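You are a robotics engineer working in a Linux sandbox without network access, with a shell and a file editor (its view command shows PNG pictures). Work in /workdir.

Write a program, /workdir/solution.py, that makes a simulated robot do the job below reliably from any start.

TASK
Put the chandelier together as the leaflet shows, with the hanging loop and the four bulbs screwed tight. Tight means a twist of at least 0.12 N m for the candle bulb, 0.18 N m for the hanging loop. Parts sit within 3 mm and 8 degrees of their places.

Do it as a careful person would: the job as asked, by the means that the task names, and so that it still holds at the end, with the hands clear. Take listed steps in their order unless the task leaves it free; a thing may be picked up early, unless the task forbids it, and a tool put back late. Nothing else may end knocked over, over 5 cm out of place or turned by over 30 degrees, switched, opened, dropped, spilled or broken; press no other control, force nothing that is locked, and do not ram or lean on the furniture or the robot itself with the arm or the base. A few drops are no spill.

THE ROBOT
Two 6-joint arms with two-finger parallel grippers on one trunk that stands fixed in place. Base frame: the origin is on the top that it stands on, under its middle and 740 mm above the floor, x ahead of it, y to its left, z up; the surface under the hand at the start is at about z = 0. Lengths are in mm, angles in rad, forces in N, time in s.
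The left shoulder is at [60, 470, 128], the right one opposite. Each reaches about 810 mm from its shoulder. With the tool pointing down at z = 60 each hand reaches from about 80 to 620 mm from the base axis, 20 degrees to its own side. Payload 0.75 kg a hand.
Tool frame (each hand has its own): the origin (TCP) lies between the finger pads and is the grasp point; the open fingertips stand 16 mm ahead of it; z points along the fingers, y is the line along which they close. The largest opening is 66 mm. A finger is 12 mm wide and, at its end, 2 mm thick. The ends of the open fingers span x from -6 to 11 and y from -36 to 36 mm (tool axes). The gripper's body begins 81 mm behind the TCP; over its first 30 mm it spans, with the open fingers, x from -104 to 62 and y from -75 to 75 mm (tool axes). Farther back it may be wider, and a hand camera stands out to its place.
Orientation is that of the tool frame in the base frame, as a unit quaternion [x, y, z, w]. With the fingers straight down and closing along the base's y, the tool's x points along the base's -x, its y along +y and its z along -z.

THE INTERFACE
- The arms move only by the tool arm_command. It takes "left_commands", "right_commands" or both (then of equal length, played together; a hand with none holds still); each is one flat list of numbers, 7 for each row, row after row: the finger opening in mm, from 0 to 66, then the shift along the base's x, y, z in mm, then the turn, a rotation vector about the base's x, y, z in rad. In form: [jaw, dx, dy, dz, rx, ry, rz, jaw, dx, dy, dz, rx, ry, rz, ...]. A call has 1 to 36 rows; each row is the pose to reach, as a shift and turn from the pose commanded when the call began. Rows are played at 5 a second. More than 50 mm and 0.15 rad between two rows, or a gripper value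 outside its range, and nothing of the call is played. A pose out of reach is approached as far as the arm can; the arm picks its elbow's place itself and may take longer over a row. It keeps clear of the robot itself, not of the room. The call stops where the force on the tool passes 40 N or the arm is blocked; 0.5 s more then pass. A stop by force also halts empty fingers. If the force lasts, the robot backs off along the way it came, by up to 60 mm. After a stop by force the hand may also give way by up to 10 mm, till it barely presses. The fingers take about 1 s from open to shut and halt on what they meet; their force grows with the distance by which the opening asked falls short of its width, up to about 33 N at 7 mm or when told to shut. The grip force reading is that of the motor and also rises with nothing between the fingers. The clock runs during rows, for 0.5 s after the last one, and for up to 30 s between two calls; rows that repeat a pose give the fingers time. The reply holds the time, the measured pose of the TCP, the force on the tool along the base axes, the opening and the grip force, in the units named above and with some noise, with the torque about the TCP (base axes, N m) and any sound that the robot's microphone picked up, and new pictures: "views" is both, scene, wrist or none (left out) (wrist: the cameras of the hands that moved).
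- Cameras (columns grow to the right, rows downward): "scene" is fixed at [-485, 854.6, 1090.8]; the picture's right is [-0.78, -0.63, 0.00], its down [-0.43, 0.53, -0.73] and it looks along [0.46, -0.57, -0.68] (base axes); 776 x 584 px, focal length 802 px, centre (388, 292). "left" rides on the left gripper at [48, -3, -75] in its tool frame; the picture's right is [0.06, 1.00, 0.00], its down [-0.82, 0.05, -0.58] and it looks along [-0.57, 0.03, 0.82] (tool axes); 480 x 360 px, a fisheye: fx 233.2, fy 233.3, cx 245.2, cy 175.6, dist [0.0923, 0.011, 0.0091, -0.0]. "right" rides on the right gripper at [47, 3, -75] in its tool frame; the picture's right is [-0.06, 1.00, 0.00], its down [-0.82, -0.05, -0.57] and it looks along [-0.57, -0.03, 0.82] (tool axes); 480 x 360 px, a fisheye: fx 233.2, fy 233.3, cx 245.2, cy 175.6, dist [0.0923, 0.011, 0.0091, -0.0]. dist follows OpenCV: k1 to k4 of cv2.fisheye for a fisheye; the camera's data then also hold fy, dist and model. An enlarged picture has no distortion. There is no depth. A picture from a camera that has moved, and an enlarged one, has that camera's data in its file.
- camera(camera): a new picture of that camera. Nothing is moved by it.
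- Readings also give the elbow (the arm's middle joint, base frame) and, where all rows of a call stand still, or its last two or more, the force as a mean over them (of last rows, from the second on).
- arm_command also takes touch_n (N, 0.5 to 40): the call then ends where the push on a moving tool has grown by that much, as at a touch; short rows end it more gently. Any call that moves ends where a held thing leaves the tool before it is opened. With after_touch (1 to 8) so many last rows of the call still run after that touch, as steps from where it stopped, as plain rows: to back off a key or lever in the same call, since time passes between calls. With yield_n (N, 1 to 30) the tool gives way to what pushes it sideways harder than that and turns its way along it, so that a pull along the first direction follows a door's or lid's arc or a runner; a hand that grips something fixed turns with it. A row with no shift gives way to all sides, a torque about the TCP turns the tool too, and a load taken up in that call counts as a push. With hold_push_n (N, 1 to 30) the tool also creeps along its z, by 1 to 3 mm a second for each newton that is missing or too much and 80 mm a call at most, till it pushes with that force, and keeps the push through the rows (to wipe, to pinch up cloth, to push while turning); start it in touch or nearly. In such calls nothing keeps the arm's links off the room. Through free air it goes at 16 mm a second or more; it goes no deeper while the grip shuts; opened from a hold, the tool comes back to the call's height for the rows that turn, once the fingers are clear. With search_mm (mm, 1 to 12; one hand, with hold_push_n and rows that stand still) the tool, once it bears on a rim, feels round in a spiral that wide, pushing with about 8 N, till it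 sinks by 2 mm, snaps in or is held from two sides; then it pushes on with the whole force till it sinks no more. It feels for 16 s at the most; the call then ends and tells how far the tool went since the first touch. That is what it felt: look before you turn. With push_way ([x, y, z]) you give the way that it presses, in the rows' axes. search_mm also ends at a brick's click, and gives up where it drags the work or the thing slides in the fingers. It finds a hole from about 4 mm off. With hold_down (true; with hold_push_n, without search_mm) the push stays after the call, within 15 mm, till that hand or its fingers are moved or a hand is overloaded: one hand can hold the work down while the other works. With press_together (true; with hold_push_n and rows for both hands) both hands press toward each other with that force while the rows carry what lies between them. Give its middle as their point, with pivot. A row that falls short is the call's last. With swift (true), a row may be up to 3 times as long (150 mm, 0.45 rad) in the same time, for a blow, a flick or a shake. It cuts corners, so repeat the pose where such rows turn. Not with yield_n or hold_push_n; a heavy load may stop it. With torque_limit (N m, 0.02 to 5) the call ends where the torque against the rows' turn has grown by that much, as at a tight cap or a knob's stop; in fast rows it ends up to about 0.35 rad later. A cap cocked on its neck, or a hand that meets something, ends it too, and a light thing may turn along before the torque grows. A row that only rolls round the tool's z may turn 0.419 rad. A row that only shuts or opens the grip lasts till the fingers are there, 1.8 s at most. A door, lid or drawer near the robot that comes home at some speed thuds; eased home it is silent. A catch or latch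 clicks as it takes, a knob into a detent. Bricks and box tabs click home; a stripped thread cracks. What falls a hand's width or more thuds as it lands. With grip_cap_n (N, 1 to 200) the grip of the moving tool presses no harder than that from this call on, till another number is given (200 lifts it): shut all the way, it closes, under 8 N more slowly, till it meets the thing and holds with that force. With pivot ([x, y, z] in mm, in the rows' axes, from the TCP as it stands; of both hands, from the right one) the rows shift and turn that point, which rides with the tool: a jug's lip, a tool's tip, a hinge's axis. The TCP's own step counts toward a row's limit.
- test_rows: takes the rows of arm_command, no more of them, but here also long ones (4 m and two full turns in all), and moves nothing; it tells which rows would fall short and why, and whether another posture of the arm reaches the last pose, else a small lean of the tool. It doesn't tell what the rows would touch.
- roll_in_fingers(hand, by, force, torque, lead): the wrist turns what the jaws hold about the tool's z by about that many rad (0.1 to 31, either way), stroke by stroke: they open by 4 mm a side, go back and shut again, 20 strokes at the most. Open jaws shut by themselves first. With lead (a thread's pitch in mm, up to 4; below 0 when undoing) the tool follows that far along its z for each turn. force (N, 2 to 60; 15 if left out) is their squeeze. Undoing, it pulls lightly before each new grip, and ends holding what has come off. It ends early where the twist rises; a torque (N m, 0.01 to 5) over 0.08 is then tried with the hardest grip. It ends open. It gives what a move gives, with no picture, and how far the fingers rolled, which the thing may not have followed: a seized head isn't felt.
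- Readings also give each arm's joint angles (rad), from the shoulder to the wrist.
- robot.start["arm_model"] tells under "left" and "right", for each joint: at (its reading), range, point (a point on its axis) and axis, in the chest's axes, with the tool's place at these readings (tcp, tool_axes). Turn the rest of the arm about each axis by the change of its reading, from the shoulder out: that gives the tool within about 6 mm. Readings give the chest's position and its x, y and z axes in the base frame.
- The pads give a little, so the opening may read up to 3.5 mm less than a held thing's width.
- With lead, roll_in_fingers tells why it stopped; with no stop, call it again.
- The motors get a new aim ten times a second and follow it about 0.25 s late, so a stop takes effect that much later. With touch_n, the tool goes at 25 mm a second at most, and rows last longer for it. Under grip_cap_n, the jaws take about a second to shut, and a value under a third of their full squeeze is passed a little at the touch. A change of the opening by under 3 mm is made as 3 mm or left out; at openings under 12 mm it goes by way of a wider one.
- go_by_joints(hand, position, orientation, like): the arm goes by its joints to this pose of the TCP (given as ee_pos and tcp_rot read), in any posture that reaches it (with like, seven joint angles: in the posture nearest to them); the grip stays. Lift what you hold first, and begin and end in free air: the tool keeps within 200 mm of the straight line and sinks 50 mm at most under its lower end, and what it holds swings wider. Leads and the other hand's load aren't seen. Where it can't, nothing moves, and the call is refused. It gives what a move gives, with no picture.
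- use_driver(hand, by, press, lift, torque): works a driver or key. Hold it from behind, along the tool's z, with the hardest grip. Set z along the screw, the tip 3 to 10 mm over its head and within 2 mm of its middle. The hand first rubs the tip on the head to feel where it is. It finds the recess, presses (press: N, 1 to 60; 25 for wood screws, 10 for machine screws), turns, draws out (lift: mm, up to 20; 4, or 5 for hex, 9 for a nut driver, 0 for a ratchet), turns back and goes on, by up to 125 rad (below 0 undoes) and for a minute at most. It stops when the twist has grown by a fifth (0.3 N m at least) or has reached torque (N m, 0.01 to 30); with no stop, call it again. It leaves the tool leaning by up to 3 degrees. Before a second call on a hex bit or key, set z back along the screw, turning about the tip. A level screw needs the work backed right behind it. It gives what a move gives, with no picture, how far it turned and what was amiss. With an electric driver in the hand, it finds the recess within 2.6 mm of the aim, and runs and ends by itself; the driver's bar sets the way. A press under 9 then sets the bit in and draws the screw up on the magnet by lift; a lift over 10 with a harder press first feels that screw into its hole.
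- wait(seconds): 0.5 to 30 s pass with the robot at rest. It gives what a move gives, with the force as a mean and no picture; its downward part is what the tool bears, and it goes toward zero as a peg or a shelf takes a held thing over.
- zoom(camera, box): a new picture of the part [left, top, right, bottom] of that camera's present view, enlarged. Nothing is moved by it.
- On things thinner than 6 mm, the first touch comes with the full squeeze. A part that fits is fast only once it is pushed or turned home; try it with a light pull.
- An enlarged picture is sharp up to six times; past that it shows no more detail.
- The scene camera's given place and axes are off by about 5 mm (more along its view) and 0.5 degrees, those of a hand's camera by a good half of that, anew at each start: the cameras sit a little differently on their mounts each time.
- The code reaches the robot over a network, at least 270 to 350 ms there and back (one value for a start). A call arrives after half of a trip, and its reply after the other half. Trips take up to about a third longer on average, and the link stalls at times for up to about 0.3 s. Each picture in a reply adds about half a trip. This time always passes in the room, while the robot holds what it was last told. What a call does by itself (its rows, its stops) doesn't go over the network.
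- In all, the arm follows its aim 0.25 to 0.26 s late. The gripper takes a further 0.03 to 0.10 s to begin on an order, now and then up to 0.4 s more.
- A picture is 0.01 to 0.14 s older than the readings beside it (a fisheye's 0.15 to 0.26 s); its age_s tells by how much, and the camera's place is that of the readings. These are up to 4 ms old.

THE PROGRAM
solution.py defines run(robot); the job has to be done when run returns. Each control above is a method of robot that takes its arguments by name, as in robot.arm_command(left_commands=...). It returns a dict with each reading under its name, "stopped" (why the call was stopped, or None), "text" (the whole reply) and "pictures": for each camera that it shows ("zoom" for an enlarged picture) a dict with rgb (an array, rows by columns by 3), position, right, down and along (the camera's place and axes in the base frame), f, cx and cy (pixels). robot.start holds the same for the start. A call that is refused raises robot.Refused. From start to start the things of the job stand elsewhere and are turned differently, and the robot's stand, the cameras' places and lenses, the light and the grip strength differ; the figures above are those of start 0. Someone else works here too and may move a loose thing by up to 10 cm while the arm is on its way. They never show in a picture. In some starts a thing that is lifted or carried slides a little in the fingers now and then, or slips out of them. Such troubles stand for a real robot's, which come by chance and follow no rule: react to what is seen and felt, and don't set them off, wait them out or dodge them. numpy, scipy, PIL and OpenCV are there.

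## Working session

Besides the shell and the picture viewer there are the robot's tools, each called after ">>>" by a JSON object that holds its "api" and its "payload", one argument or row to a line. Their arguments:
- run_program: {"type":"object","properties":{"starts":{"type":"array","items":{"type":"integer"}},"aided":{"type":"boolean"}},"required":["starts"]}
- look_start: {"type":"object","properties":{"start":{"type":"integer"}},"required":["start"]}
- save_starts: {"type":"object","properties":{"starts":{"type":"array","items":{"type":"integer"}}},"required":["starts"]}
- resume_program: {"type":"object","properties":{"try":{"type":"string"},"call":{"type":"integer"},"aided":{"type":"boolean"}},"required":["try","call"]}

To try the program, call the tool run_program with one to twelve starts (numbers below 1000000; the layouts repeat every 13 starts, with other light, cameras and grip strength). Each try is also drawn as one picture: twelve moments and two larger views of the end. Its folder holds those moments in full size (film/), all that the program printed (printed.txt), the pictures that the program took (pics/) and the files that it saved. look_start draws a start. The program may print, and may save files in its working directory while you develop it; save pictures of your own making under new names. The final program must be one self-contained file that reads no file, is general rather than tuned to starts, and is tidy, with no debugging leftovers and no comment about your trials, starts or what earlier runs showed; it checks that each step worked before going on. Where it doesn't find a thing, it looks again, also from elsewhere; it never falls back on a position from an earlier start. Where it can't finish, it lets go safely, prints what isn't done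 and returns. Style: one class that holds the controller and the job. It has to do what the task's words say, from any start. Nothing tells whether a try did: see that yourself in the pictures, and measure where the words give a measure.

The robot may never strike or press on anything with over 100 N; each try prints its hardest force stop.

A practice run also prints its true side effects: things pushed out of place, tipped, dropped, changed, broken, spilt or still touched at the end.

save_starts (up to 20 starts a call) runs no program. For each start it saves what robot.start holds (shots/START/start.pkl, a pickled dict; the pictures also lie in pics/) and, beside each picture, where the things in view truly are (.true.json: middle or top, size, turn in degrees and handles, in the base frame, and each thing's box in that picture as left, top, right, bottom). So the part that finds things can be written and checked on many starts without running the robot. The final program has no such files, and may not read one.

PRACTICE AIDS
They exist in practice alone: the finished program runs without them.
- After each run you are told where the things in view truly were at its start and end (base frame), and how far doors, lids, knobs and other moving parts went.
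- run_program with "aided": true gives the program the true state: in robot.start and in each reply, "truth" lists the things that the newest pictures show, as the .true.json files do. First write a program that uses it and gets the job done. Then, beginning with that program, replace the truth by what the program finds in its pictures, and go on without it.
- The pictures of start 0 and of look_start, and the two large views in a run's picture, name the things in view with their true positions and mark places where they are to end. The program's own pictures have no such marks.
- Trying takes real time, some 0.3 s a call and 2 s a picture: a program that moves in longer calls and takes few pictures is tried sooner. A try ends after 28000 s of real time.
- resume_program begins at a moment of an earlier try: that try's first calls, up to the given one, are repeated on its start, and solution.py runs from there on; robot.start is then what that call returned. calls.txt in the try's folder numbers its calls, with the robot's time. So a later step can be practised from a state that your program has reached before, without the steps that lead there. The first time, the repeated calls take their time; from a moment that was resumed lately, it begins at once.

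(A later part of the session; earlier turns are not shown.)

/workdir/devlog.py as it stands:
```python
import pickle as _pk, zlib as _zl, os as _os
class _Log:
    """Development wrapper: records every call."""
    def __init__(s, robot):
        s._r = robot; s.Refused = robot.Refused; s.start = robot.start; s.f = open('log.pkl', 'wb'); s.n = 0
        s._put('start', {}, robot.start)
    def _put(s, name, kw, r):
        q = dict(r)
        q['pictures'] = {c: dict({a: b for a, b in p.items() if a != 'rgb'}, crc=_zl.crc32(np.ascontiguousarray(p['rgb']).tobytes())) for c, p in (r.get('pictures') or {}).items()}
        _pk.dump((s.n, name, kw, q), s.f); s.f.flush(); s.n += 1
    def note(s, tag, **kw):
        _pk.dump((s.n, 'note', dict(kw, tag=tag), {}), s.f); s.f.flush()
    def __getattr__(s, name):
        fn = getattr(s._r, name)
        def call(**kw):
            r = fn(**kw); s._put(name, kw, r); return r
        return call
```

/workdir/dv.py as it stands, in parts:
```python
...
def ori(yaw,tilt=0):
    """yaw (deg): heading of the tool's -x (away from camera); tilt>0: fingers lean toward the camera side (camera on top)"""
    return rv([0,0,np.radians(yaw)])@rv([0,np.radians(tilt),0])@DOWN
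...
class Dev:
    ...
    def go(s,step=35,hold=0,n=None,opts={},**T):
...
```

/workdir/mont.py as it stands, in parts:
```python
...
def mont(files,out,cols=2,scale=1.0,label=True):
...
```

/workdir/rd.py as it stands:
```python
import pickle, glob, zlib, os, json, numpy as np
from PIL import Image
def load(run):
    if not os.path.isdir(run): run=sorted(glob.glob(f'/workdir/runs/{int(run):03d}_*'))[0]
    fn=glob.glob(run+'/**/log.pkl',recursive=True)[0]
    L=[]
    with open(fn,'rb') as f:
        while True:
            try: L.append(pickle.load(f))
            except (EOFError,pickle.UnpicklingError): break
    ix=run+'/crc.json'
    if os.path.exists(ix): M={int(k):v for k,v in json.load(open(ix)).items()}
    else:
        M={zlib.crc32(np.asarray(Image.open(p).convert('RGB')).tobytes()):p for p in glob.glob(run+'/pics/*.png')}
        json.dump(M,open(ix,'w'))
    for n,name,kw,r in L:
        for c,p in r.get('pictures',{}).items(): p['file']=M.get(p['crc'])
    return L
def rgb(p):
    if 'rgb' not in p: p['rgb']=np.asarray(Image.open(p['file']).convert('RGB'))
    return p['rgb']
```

>>> {"api": "run_program", "payload": {
  "starts": [9]
}}

```text
start 9: the program ran to its end; ended at 61 s after 56 calls; force stops 0; side effects: none; picture: runs/004_start9/film.png
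truly, at the start (base frame, mm): drip dish middle [10.0, 116.0, 9.0], turned -95.0 degrees; candle collar middle [250.0, 192.0, 8.0], turned -120.0 degrees; candle sleeve middle [133.0, -180.0, 25.0], turned -72.0 degrees; drip dish middle [45.0, 327.0, 9.0], turned -71.0 degrees; candle collar middle [232.0, 300.0, 8.0], turned -80.0 degrees; candle sleeve middle [155.0, -129.0, 25.0], turned -120.0 degrees; drip dish middle [123.0, 192.0, 9.0], turned -105.0 degrees; candle collar middle [337.0, 317.0, 8.0], turned -98.0 degrees; candle sleeve middle [116.0, -274.0, 25.0], turned -107.0 degrees; drip dish middle [152.0, 304.0, 9.0], turned -83.0 degrees; candle collar middle [184.0, 447.0, 8.0], turned -100.0 degrees; candle sleeve middle [217.0, -344.0, 25.0], turned -106.0 degrees; center vase middle [64.0, -161.0, 34.0], turned -111.0 degrees; neck bead middle [42.0, -281.0, 14.0], turned -113.0 degrees; candle bulb middle [270.0, -166.0, 50.0], turned -90.0 degrees; candle bulb middle [270.0, -232.0, 50.0], turned -90.0 degrees
truly, at the end (base frame, mm): drip dish middle [10.0, 116.0, 9.0], turned -95.0 degrees; candle collar middle [250.0, 192.0, 8.0], turned -120.0 degrees; candle sleeve middle [133.0, -180.0, 25.0], turned -72.0 degrees; drip dish middle [45.0, 327.0, 9.0], turned -71.0 degrees; candle collar middle [232.0, 300.0, 8.0], turned -80.0 degrees; candle sleeve middle [155.0, -129.0, 25.0], turned -120.0 degrees; drip dish middle [123.0, 192.0, 9.0], turned -105.0 degrees; candle collar middle [337.0, 317.0, 8.0], turned -98.0 degrees; candle sleeve middle [116.0, -274.0, 25.0], turned -107.0 degrees; drip dish middle [152.0, 304.0, 9.0], turned -83.0 degrees; candle collar middle [184.0, 447.0, 8.0], turned -100.0 degrees; candle sleeve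 middle [217.0, -344.0, 25.0], turned -106.0 degrees; center vase middle [64.0, -161.0, 34.0], turned -111.0 degrees; neck bead middle [42.0, -281.0, 14.0], turned -113.0 degrees; candle bulb middle [270.0, -166.0, 50.0], turned -90.0 degrees; candle bulb middle [270.0, -232.0, 50.0], turned -90.0 degrees
.9 0.0
[ 0.88  -0.471  2.094  0.009  1.506  0.871] [ 1.187  0.578  0.929  0.028  1.127 -0.037]
 left p [199.2 303.4 207.1] err [-0.8  3.4  7.1] [ 0.3 -1.   0.1] F [1.2, 2.5, 0.0] M [-0.1, -0.06, -0.07] w 65.9 0.1
 right p [194.2  17.4 215.6] err [ 4.2 -2.6 -4.4] [-0.4  0.2  0. ] F [-4.2, -14.4, -5.7] M [0.07, -0.06, 0.03] w 65.9 0.0
[ 0.89  -0.475  2.096 -0.017  1.511  1.941] [1.302 0.585 0.749 0.002 1.815 0.079]
 left p [218.2 254.7 164.6] err [-1.8  4.7  4.6] [ 1.6 -0.6  0.2] F [-0.5, 3.6, -0.8] M [0.05, 0.1, -0.09] w 65.9 0.1
 right p [ 219. -148.  217.] err [-1.  2. -3.] [-1.  -0.2  0.7] F [3.1, 8.0, 3.4] M [-0.06, 0.11, 0.05] w 65.9 0.0
[ 0.956 -0.267  2.07  -0.026  1.354  2.709] [ 1.117  0.009  1.599 -0.01   1.55   1.105]
 left p [218.2 232.1 125.8] err [-1.8  2.1  5.8] [ 1.7 -0.2  0.6] F [3.4, -3.6, 1.5] M [0.11, 0.07, -0.01] w 65.9 0.1
 right p [ 220.4 -198.   219.3] err [ 0.4  2.  -0.7] [-2.   0.4  1. ] F [3.2, 6.5, 2.6] M [0.06, -0.14, 0.09] w 65.9 0.1
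[ 0.806 -0.435  2.429  0.38   0.754  2.332] [ 1.045 -0.122  1.74  -0.012  1.557  2.599]
 left p [169.2 207.1 150.6] err [-0.8  7.1  0.6] [ 2.3 -0.4  0.9] F [1.3, 0.2, -4.1] M [-0.09, -0.08, -0.04] w 65.9 0.0
 right p [ 179.3 -151.   218.6] err [-0.7 -1.  -1.4] [-2.4 -0.2 -0.1] F [3.0, 5.4, 2.5] M [-0.15, 0.03, 0.01] w 65.9 0.1
[ 1.012 -0.475  2.367  0.319  0.848  2.435] [ 1.031 -0.302  1.995  0.353  1.1    2.323]
 left p [260.4 -25.7 201.4] err [0.4 4.3 1.4] [ 2.2 -0.6  0.9] F [-3.1, 8.9, -2.7] M [-0.09, -0.04, -0.01] w 65.9 0.2
 right p [ 201.4 -330.4  221.6] err [ 1.4 -0.4  1.6] [-1.1  0.1  0.4] F [2.2, 4.6, 3.3] M [0.1, -0.02, -0.1] w 65.9 0.0
[1.115 0.311 1.318 0.218 1.073 2.637] [ 0.792 -0.524  2.082 -0.012  1.597  2.18 ]
 left p [217.8 251.5 204.4] err [-2.2  1.5  4.4] [ 1.3 -0.6  0. ] F [2.8, -4.5, 0.9] M [-0.1, 0.02, 0.09] w 65.9 0.1
 right p [262.8  94.7 202.8] err [ 2.8 -5.3 -7.2] [-2.6  0.2 -0.4] F [-6.1, -14.2, -6.1] M [0.12, -0.15, 0.01] w 65.9 0.2
[ 0.962 -0.284  1.951 -0.023  1.485  2.534] [1.15  0.611 0.826 0.237 1.288 2.625]
 left p [219.2 250.3 205.1] err [-0.8  0.3  5.1] [-0.5 -0.2  0.2] F [0.6, -2.2, 0.5] M [-0.05, 0.01, 0.09] w 65.9 0.1
 right p [ 219.4 -199.3  219.8] err [-0.6  0.7 -0.2] [-1.5 -0.2 -0. ] F [3.4, 6.1, 2.8] M [0.14, 0.05, -0.06] w 65.9 0.1
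[ 0.941 -0.291  1.953  0.003  1.471  0.944] [ 1.047 -0.134  1.751 -0.014  1.546  2.094]
0.48 times; it has an f, cx and cy of its own
2.10 times; it has an f, cx and cy of its own
2.92 times; it has an f, cx and cy of its own
```

```bash
cd /workdir; python3 -c "
import rd,mont
L=rd.load(4)
f=[(c,p['file']) for n,name,kw,r in L[1:] for c,p in r.get('pictures',{}).items()]
mont.mont([x for c,x in f if c=='left'][:15],'tmp/a.png',4,0.8)
mont.mont([x for c,x in f if c=='right'][:15],'tmp/b.png',4,0.8)
mont.mont([x for c,x in f if c=='scene'][:9],'tmp/c.png',3,0.66)
mont.mont([x for c,x in f if c=='zoom'],'tmp/d.png',3,1)
print([({a:b for a,b in p.items()}) for n,name,kw,r in L[-4:] for c,p in r.get('pictures',{}).items()])
"
```

```text
[{'position': array([ 197.8, -154.6,  293.2]), 'right': array([ 0.8941,  0.4478, -0.0116]), 'down': array([ 0.3657, -0.7149,  0.596 ]), 'along': array([ 0.2586, -0.5372, -0.8028]), 'f': 233.2, 'cx': 245.2, 'cy': 175.6, 'fy': 233.3, 'dist': array([ 0.0923,  0.011 ,  0.0091, -0.    ]), 'model': 'fisheye', 'age_s': 0.207, 'crc': 2928590415, 'file': '/workdir/runs/004_start9/pics/058_right.png'}, {'position': array([170.6, 248.3, 280.2]), 'right': array([-0.0644,  0.9979, -0.0095]), 'down': array([0.8145, 0.0581, 0.5773]), 'along': array([ 0.5766,  0.0294, -0.8165]), 'f': 111.9, 'cx': 239.8, 'cy': 239.8, 'age_s': 0.183, 'crc': 160269342, 'file': '/workdir/runs/004_start9/pics/059_zoom.png'}, {'position': array([ 197.8, -154.7,  293.1]), 'right': array([ 0.8941,  0.4477, -0.0117]), 'down': array([ 0.3657, -0.7148,  0.5962]), 'along': array([ 0.2585, -0.5374, -0.8027]), 'f': 490.1, 'cx': 253.6, 'cy': 387.3, 'age_s': 0.219, 'crc': 2991870224, 'file': '/workdir/runs/004_start9/pics/061_zoom.png'}, {'position': array([ 197.8, -154.8,  293.1]), 'right':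 array([ 0.8941,  0.4477, -0.0118]), 'down': array([ 0.3657, -0.7147,  0.5963]), 'along': array([ 0.2585, -0.5375, -0.8027]), 'f': 681.7, 'cx': 224.0, 'cy': 437.0, 'age_s': 0.196, 'crc': 1077443589, 'file': '/workdir/runs/004_start9/pics/062_zoom.png'}]
```

View /workdir/tmp/a.png

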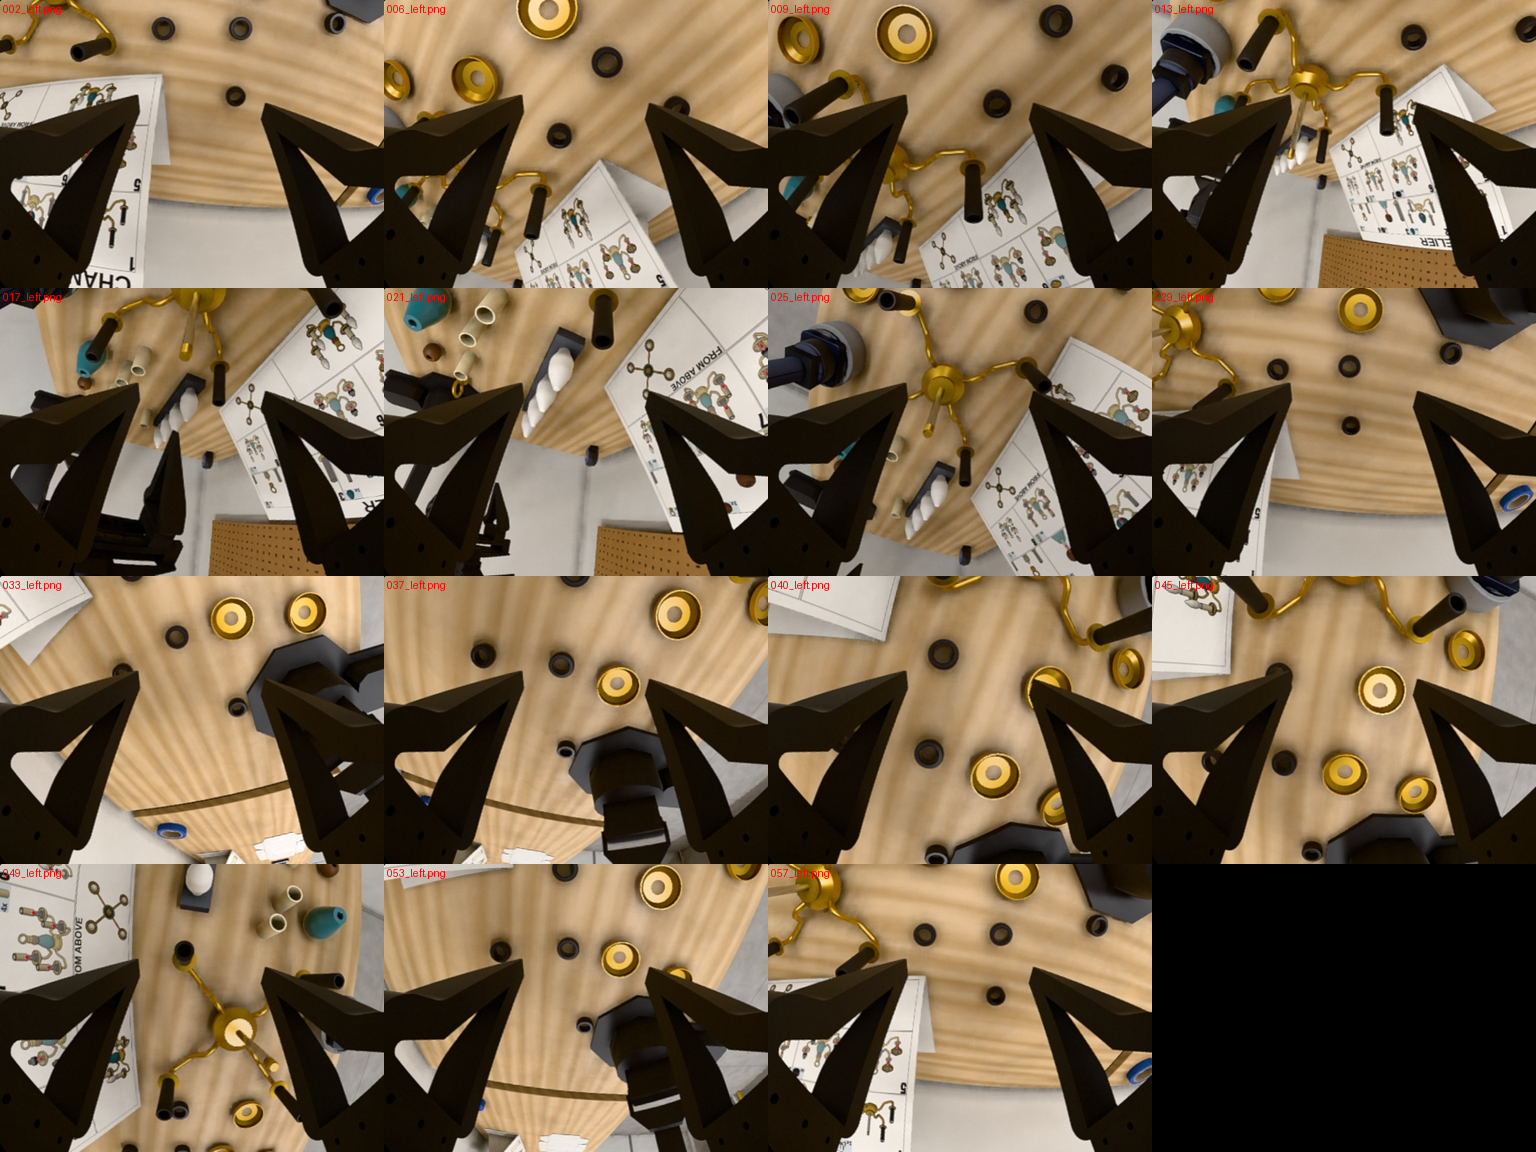

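View /workdir/tmp/b.png

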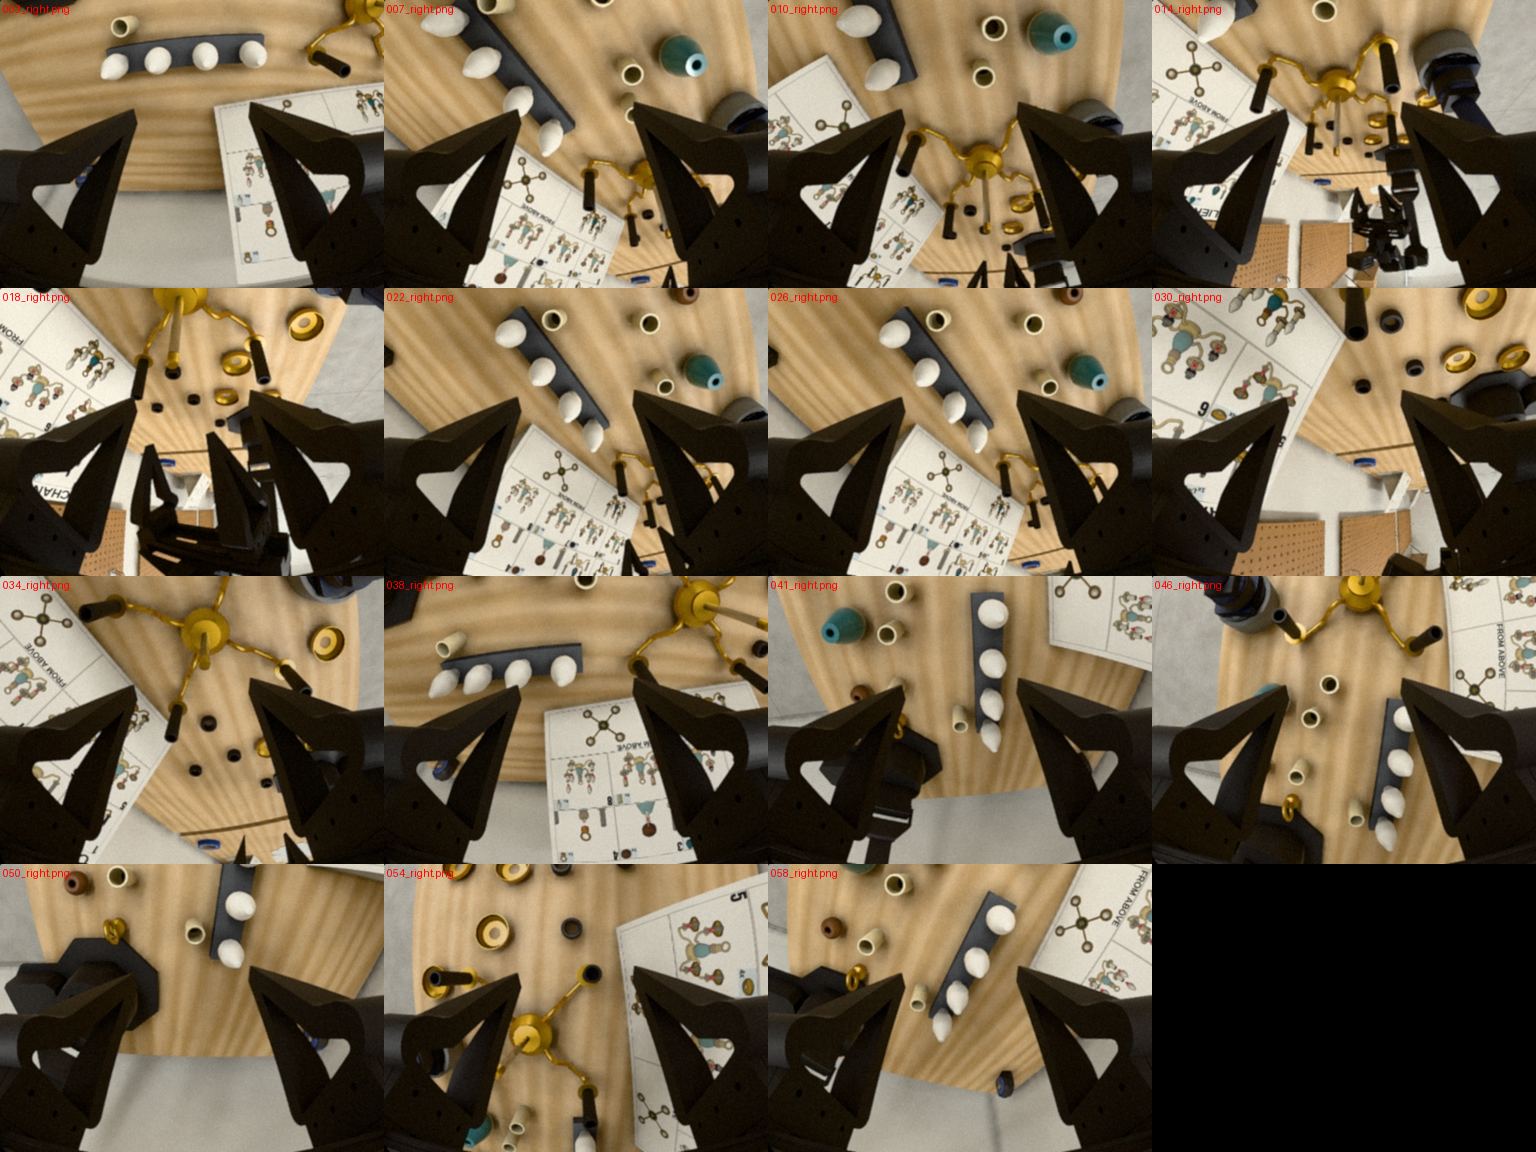

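View /workdir/tmp/c.png

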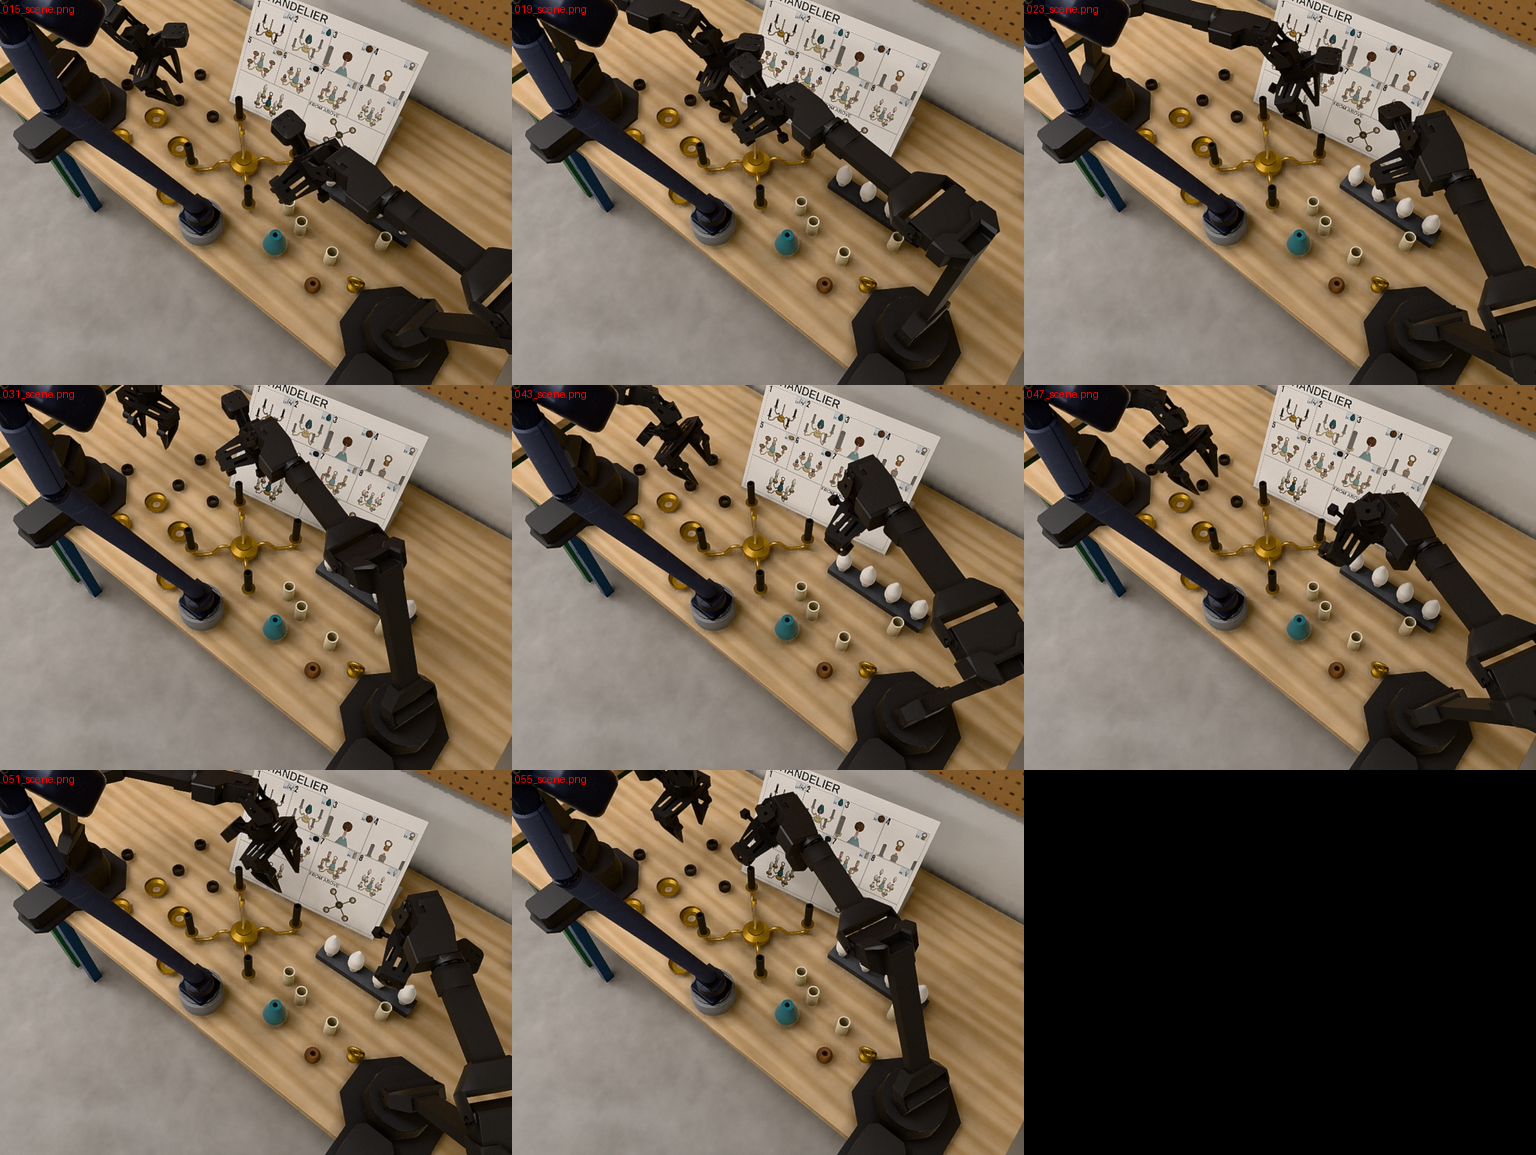

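View /workdir/tmp/d.png

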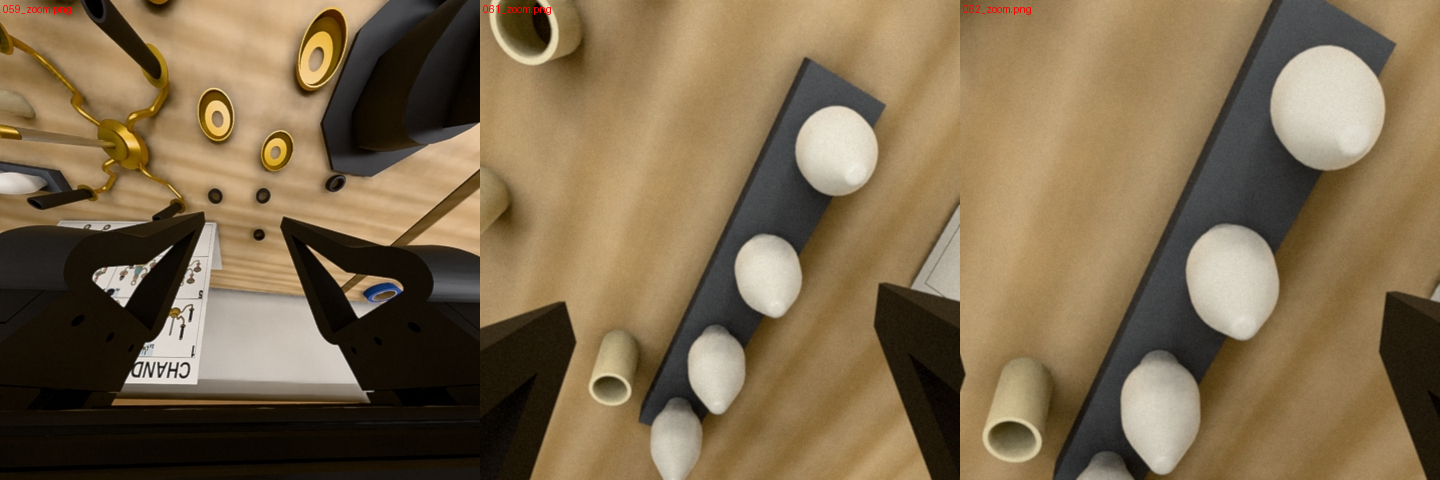

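```bash
cd /workdir
cat > solution.py <<'EOF'
import sys; sys.path.insert(0,'/workdir')
from dv import *
def run(robot):
    d=Dev(robot)
    r=d.go(left=((330,420,260),ori(0)),right=((330,-420,260),ori(0)),opts={'views':'scene'})
    s=r['pictures']['scene']
    def proj(p):
        d=np.array(p)-s['position']
        return np.array([s['cx']+s['f']*d@s['right']/(d@s['along']), s['cy']+s['f']*d@s['down']/(d@s['along'])])
    h=49
    for p in [(283,119,70),(283,-58,70),(106,119,70),(106,-58,70),(194,30,85),(270,-200,40),(270,-330,40),(200,-150,25),(180,-300,25),(80,-150,30),(90,-260,20),(70,-350,20),(40,200,9),(160,200,9),(120,320,9),(270,230,8),(270,340,8)]:
        u,v=proj(p)
        u=np.clip(u,h*1.33,775-h*1.33); v=np.clip(v,h,583-h)
        z=d.rb.zoom(camera='scene',box=[int(u-h*1.33),int(v-h),int(u+h*1.33),int(v+h)])
EOF
```

```text
(no output)
```

>>> {"api": "run_program", "payload": {
  "starts": [5,12],
  "aided": true
}}

```text
start 5: the program ran to its end; ended at 12 s after 18 calls; force stops 0; side effects: none; picture: runs/005_start5/film.png
truly, at the start (base frame, mm): drip dish middle [58.0, 203.0, 9.0], turned -76.0 degrees; candle collar middle [241.0, 234.0, 8.0], turned -119.0 degrees; candle sleeve middle [200.0, -154.0, 25.0], turned -104.0 degrees; drip dish middle [42.0, 301.0, 9.0], turned -100.0 degrees; candle collar middle [288.0, 291.0, 8.0], turned -91.0 degrees; candle sleeve middle [201.0, -256.0, 25.0], turned -87.0 degrees; drip dish middle [141.0, 189.0, 9.0], turned -101.0 degrees; candle collar middle [218.0, 328.0, 8.0], turned -81.0 degrees; candle sleeve middle [90.0, -242.0, 25.0], turned -101.0 degrees; drip dish middle [154.0, 350.0, 9.0], turned -85.0 degrees; candle collar middle [263.0, 411.0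, 8.0], turned -60.0 degrees; candle sleeve middle [157.0, -256.0, 25.0], turned -92.0 degrees; center vase middle [34.0, -149.0, 34.0], turned -62.0 degrees; neck bead middle [107.0, -126.0, 14.0], turned -90.0 degrees; candle bulb middle [270.0, -166.0, 50.0], turned -90.0 degrees; candle bulb middle [270.0, -232.0, 50.0], turned -90.0 degrees
truly, at the end (base frame, mm): drip dish middle [58.0, 203.0, 9.0], turned -76.0 degrees; candle collar middle [241.0, 234.0, 8.0], turned -119.0 degrees; candle sleeve middle [200.0, -154.0, 25.0], turned -104.0 degrees; drip dish middle [42.0, 301.0, 9.0], turned -100.0 degrees; candle collar middle [288.0, 291.0, 8.0], turned -91.0 degrees; candle sleeve middle [201.0, -256.0, 25.0], turned -87.0 degrees; drip dish middle [141.0, 189.0, 9.0], turned -101.0 degrees; candle collar middle [218.0, 328.0, 8.0], turned -81.0 degrees; candle sleeve middle [90.0, -242.0, 25.0], turned -101.0 degrees; drip dish middle [154.0, 350.0, 9.0], turned -85.0 degrees; candle collar middle [263.0, 411.0, 8.0], turned -60.0 degrees; candle sleeve middle [157.0, -256.0, 25.0], turned -92.0 degrees; center vase middle [34.0, -149.0, 34.0], turned -62.0 degrees; neck bead middle [107.0, -126.0, 14.0], turned -90.0 degrees; candle bulb middle [270.0, -166.0, 50.0], turned -90.0 degrees; candle bulb middle [270.0, -232.0, 50.0], turned -90.0 degrees

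start 12: the program ran to its end; ended at 12 s after 18 calls; force stops 0; side effects: none; picture: runs/005_start12/film.png
truly, at the start (base frame, mm): drip dish middle [70.0, 188.0, 9.0], turned -98.0 degrees; candle collar middle [305.0, 234.0, 8.0], turned -97.0 degrees; candle sleeve middle [159.0, -122.0, 25.0], turned -96.0 degrees; drip dish middle [66.0, 321.0, 9.0], turned -118.0 degrees; candle collar middle [294.0, 297.0, 8.0], turned -86.0 degrees; candle sleeve middle [221.0, -256.0, 25.0], turned -90.0 degrees; drip dish middle [188.0, 215.0, 9.0], turned -86.0 degrees; candle collar middle [261.0, 363.0, 8.0], turned -101.0 degrees; candle sleeve middle [163.0, -214.0, 25.0], turned -55.0 degrees; drip dish middle [160.0, 337.0, 9.0], turned -117.0 degrees; candle collar middle [313.0, 366.0, 8.0], turned -87.0 degrees; candle sleeve middle [197.0, -364.0, 25.0], turned -53.0 degrees; center vase middle [92.0, -128.0, 34.0], turned -112.0 degrees; neck bead middle [131.0, -266.0, 14.0], turned -90.0 degrees; candle bulb middle [270.0, -166.0, 50.0], turned -90.0 degrees; candle bulb middle [270.0, -232.0, 50.0], turned -90.0 degrees
truly, at the end (base frame, mm): drip dish middle [70.0, 188.0, 9.0], turned -98.0 degrees; candle collar middle [305.0, 234.0, 8.0], turned -97.0 degrees; candle sleeve middle [159.0, -122.0, 25.0], turned -96.0 degrees; drip dish middle [66.0, 321.0, 9.0], turned -118.0 degrees; candle collar middle [294.0, 297.0, 8.0], turned -86.0 degrees; candle sleeve middle [221.0, -256.0, 25.0], turned -90.0 degrees; drip dish middle [188.0, 215.0, 9.0], turned -86.0 degrees; candle collar middle [261.0, 363.0, 8.0], turned -101.0 degrees; candle sleeve middle [163.0, -214.0, 25.0], turned -55.0 degrees; drip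 dish middle [160.0, 337.0, 9.0], turned -117.0 degrees; candle collar middle [313.0, 366.0, 8.0], turned -87.0 degrees; candle sleeve middle [197.0, -364.0, 25.0], turned -53.0 degrees; center vase middle [92.0, -128.0, 34.0], turned -112.0 degrees; neck bead middle [131.0, -266.0, 14.0], turned -90.0 degrees; candle bulb middle [270.0, -166.0, 50.0], turned -90.0 degrees; candle bulb middle [270.0, -232.0, 50.0], turned -90.0 degrees
```

```bash
cd /workdir; cat > tmp/crop.py <<'EOF'
import sys; sys.path.insert(0,'/workdir')
import rd,numpy as np,cv2
from PIL import Image
def proj(s,p):
    d=np.array(p,float)-s['position']
    return np.stack([s['cx']+s['f']*(d@s['right'])/(d@s['along']), s['cy']+s['f']*(d@s['down'])/(d@s['along'])],-1)
def crop(L,p,half,n=380):
    best=None
    for _,name,kw,r in L:
        if name!='zoom':continue
        s=r['pictures']['zoom'];u,v=proj(s,p);m=min(u,776-u,v,584-v)
        if best is None or m>best[0]:best=(m,s)
    s=best[1]
    a=np.array(p)-s['position'];a/=np.linalg.norm(a);rt=np.cross(a,[0,0,1]);rt/=np.linalg.norm(rt);dn=np.cross(a,rt)
    g=np.linspace(-half,half,n);P=np.array(p)+g[None,:,None]*rt+g[:,None,None]*dn
    uv=proj(s,P).astype(np.float32)
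    im=cv2.remap(rd.rgb(s),uv[...,0]-.5,uv[...,1]-.5,cv2.INTER_CUBIC)
    im=(255*(im/255.)**0.7).astype(np.uint8)
    for k in range(-int(half)//5*5,int(half)+1,5):
        x=int((k+half)/(2*half)*(n-1)); 
        cv2.line(im,(x,0),(x,6 if k%10 else 12),(255,0,0));cv2.line(im,(0,x),(6 if k%10 else 12,x),(255,0,0))
    cv2.putText(im,'el %.1f h %d'%(np.degrees(np.arcsin(-a[2])),half),(20,n-8),0,.5,(255,0,0))
    return im
L=rd.load('/workdir/runs/005_start5');M=rd.load('/workdir/runs/005_start12')
ims=[crop(L,(141,189,9),35),crop(L,(241,234,8),22),crop(L,(200,-154,25),32),crop(L,(34,-149,34),42),crop(L,(107,-126,14),24),crop(L,(270,-166,55),45),crop(L,(283,119,75),48),crop(L,(194,30,140),15),crop(L,(283,119,106),15),crop(M,(131,-266,14),24),crop(M,(92,-128,34),42),crop(M,(270,-232,55),45)]
Image.fromarray(np.vstack([np.hstack(ims[i:i+4]) for i in range(0,12,4)])).save('/workdir/tmp/a.png')
EOF
python3 tmp/crop.py
```

```text
(no output)
```

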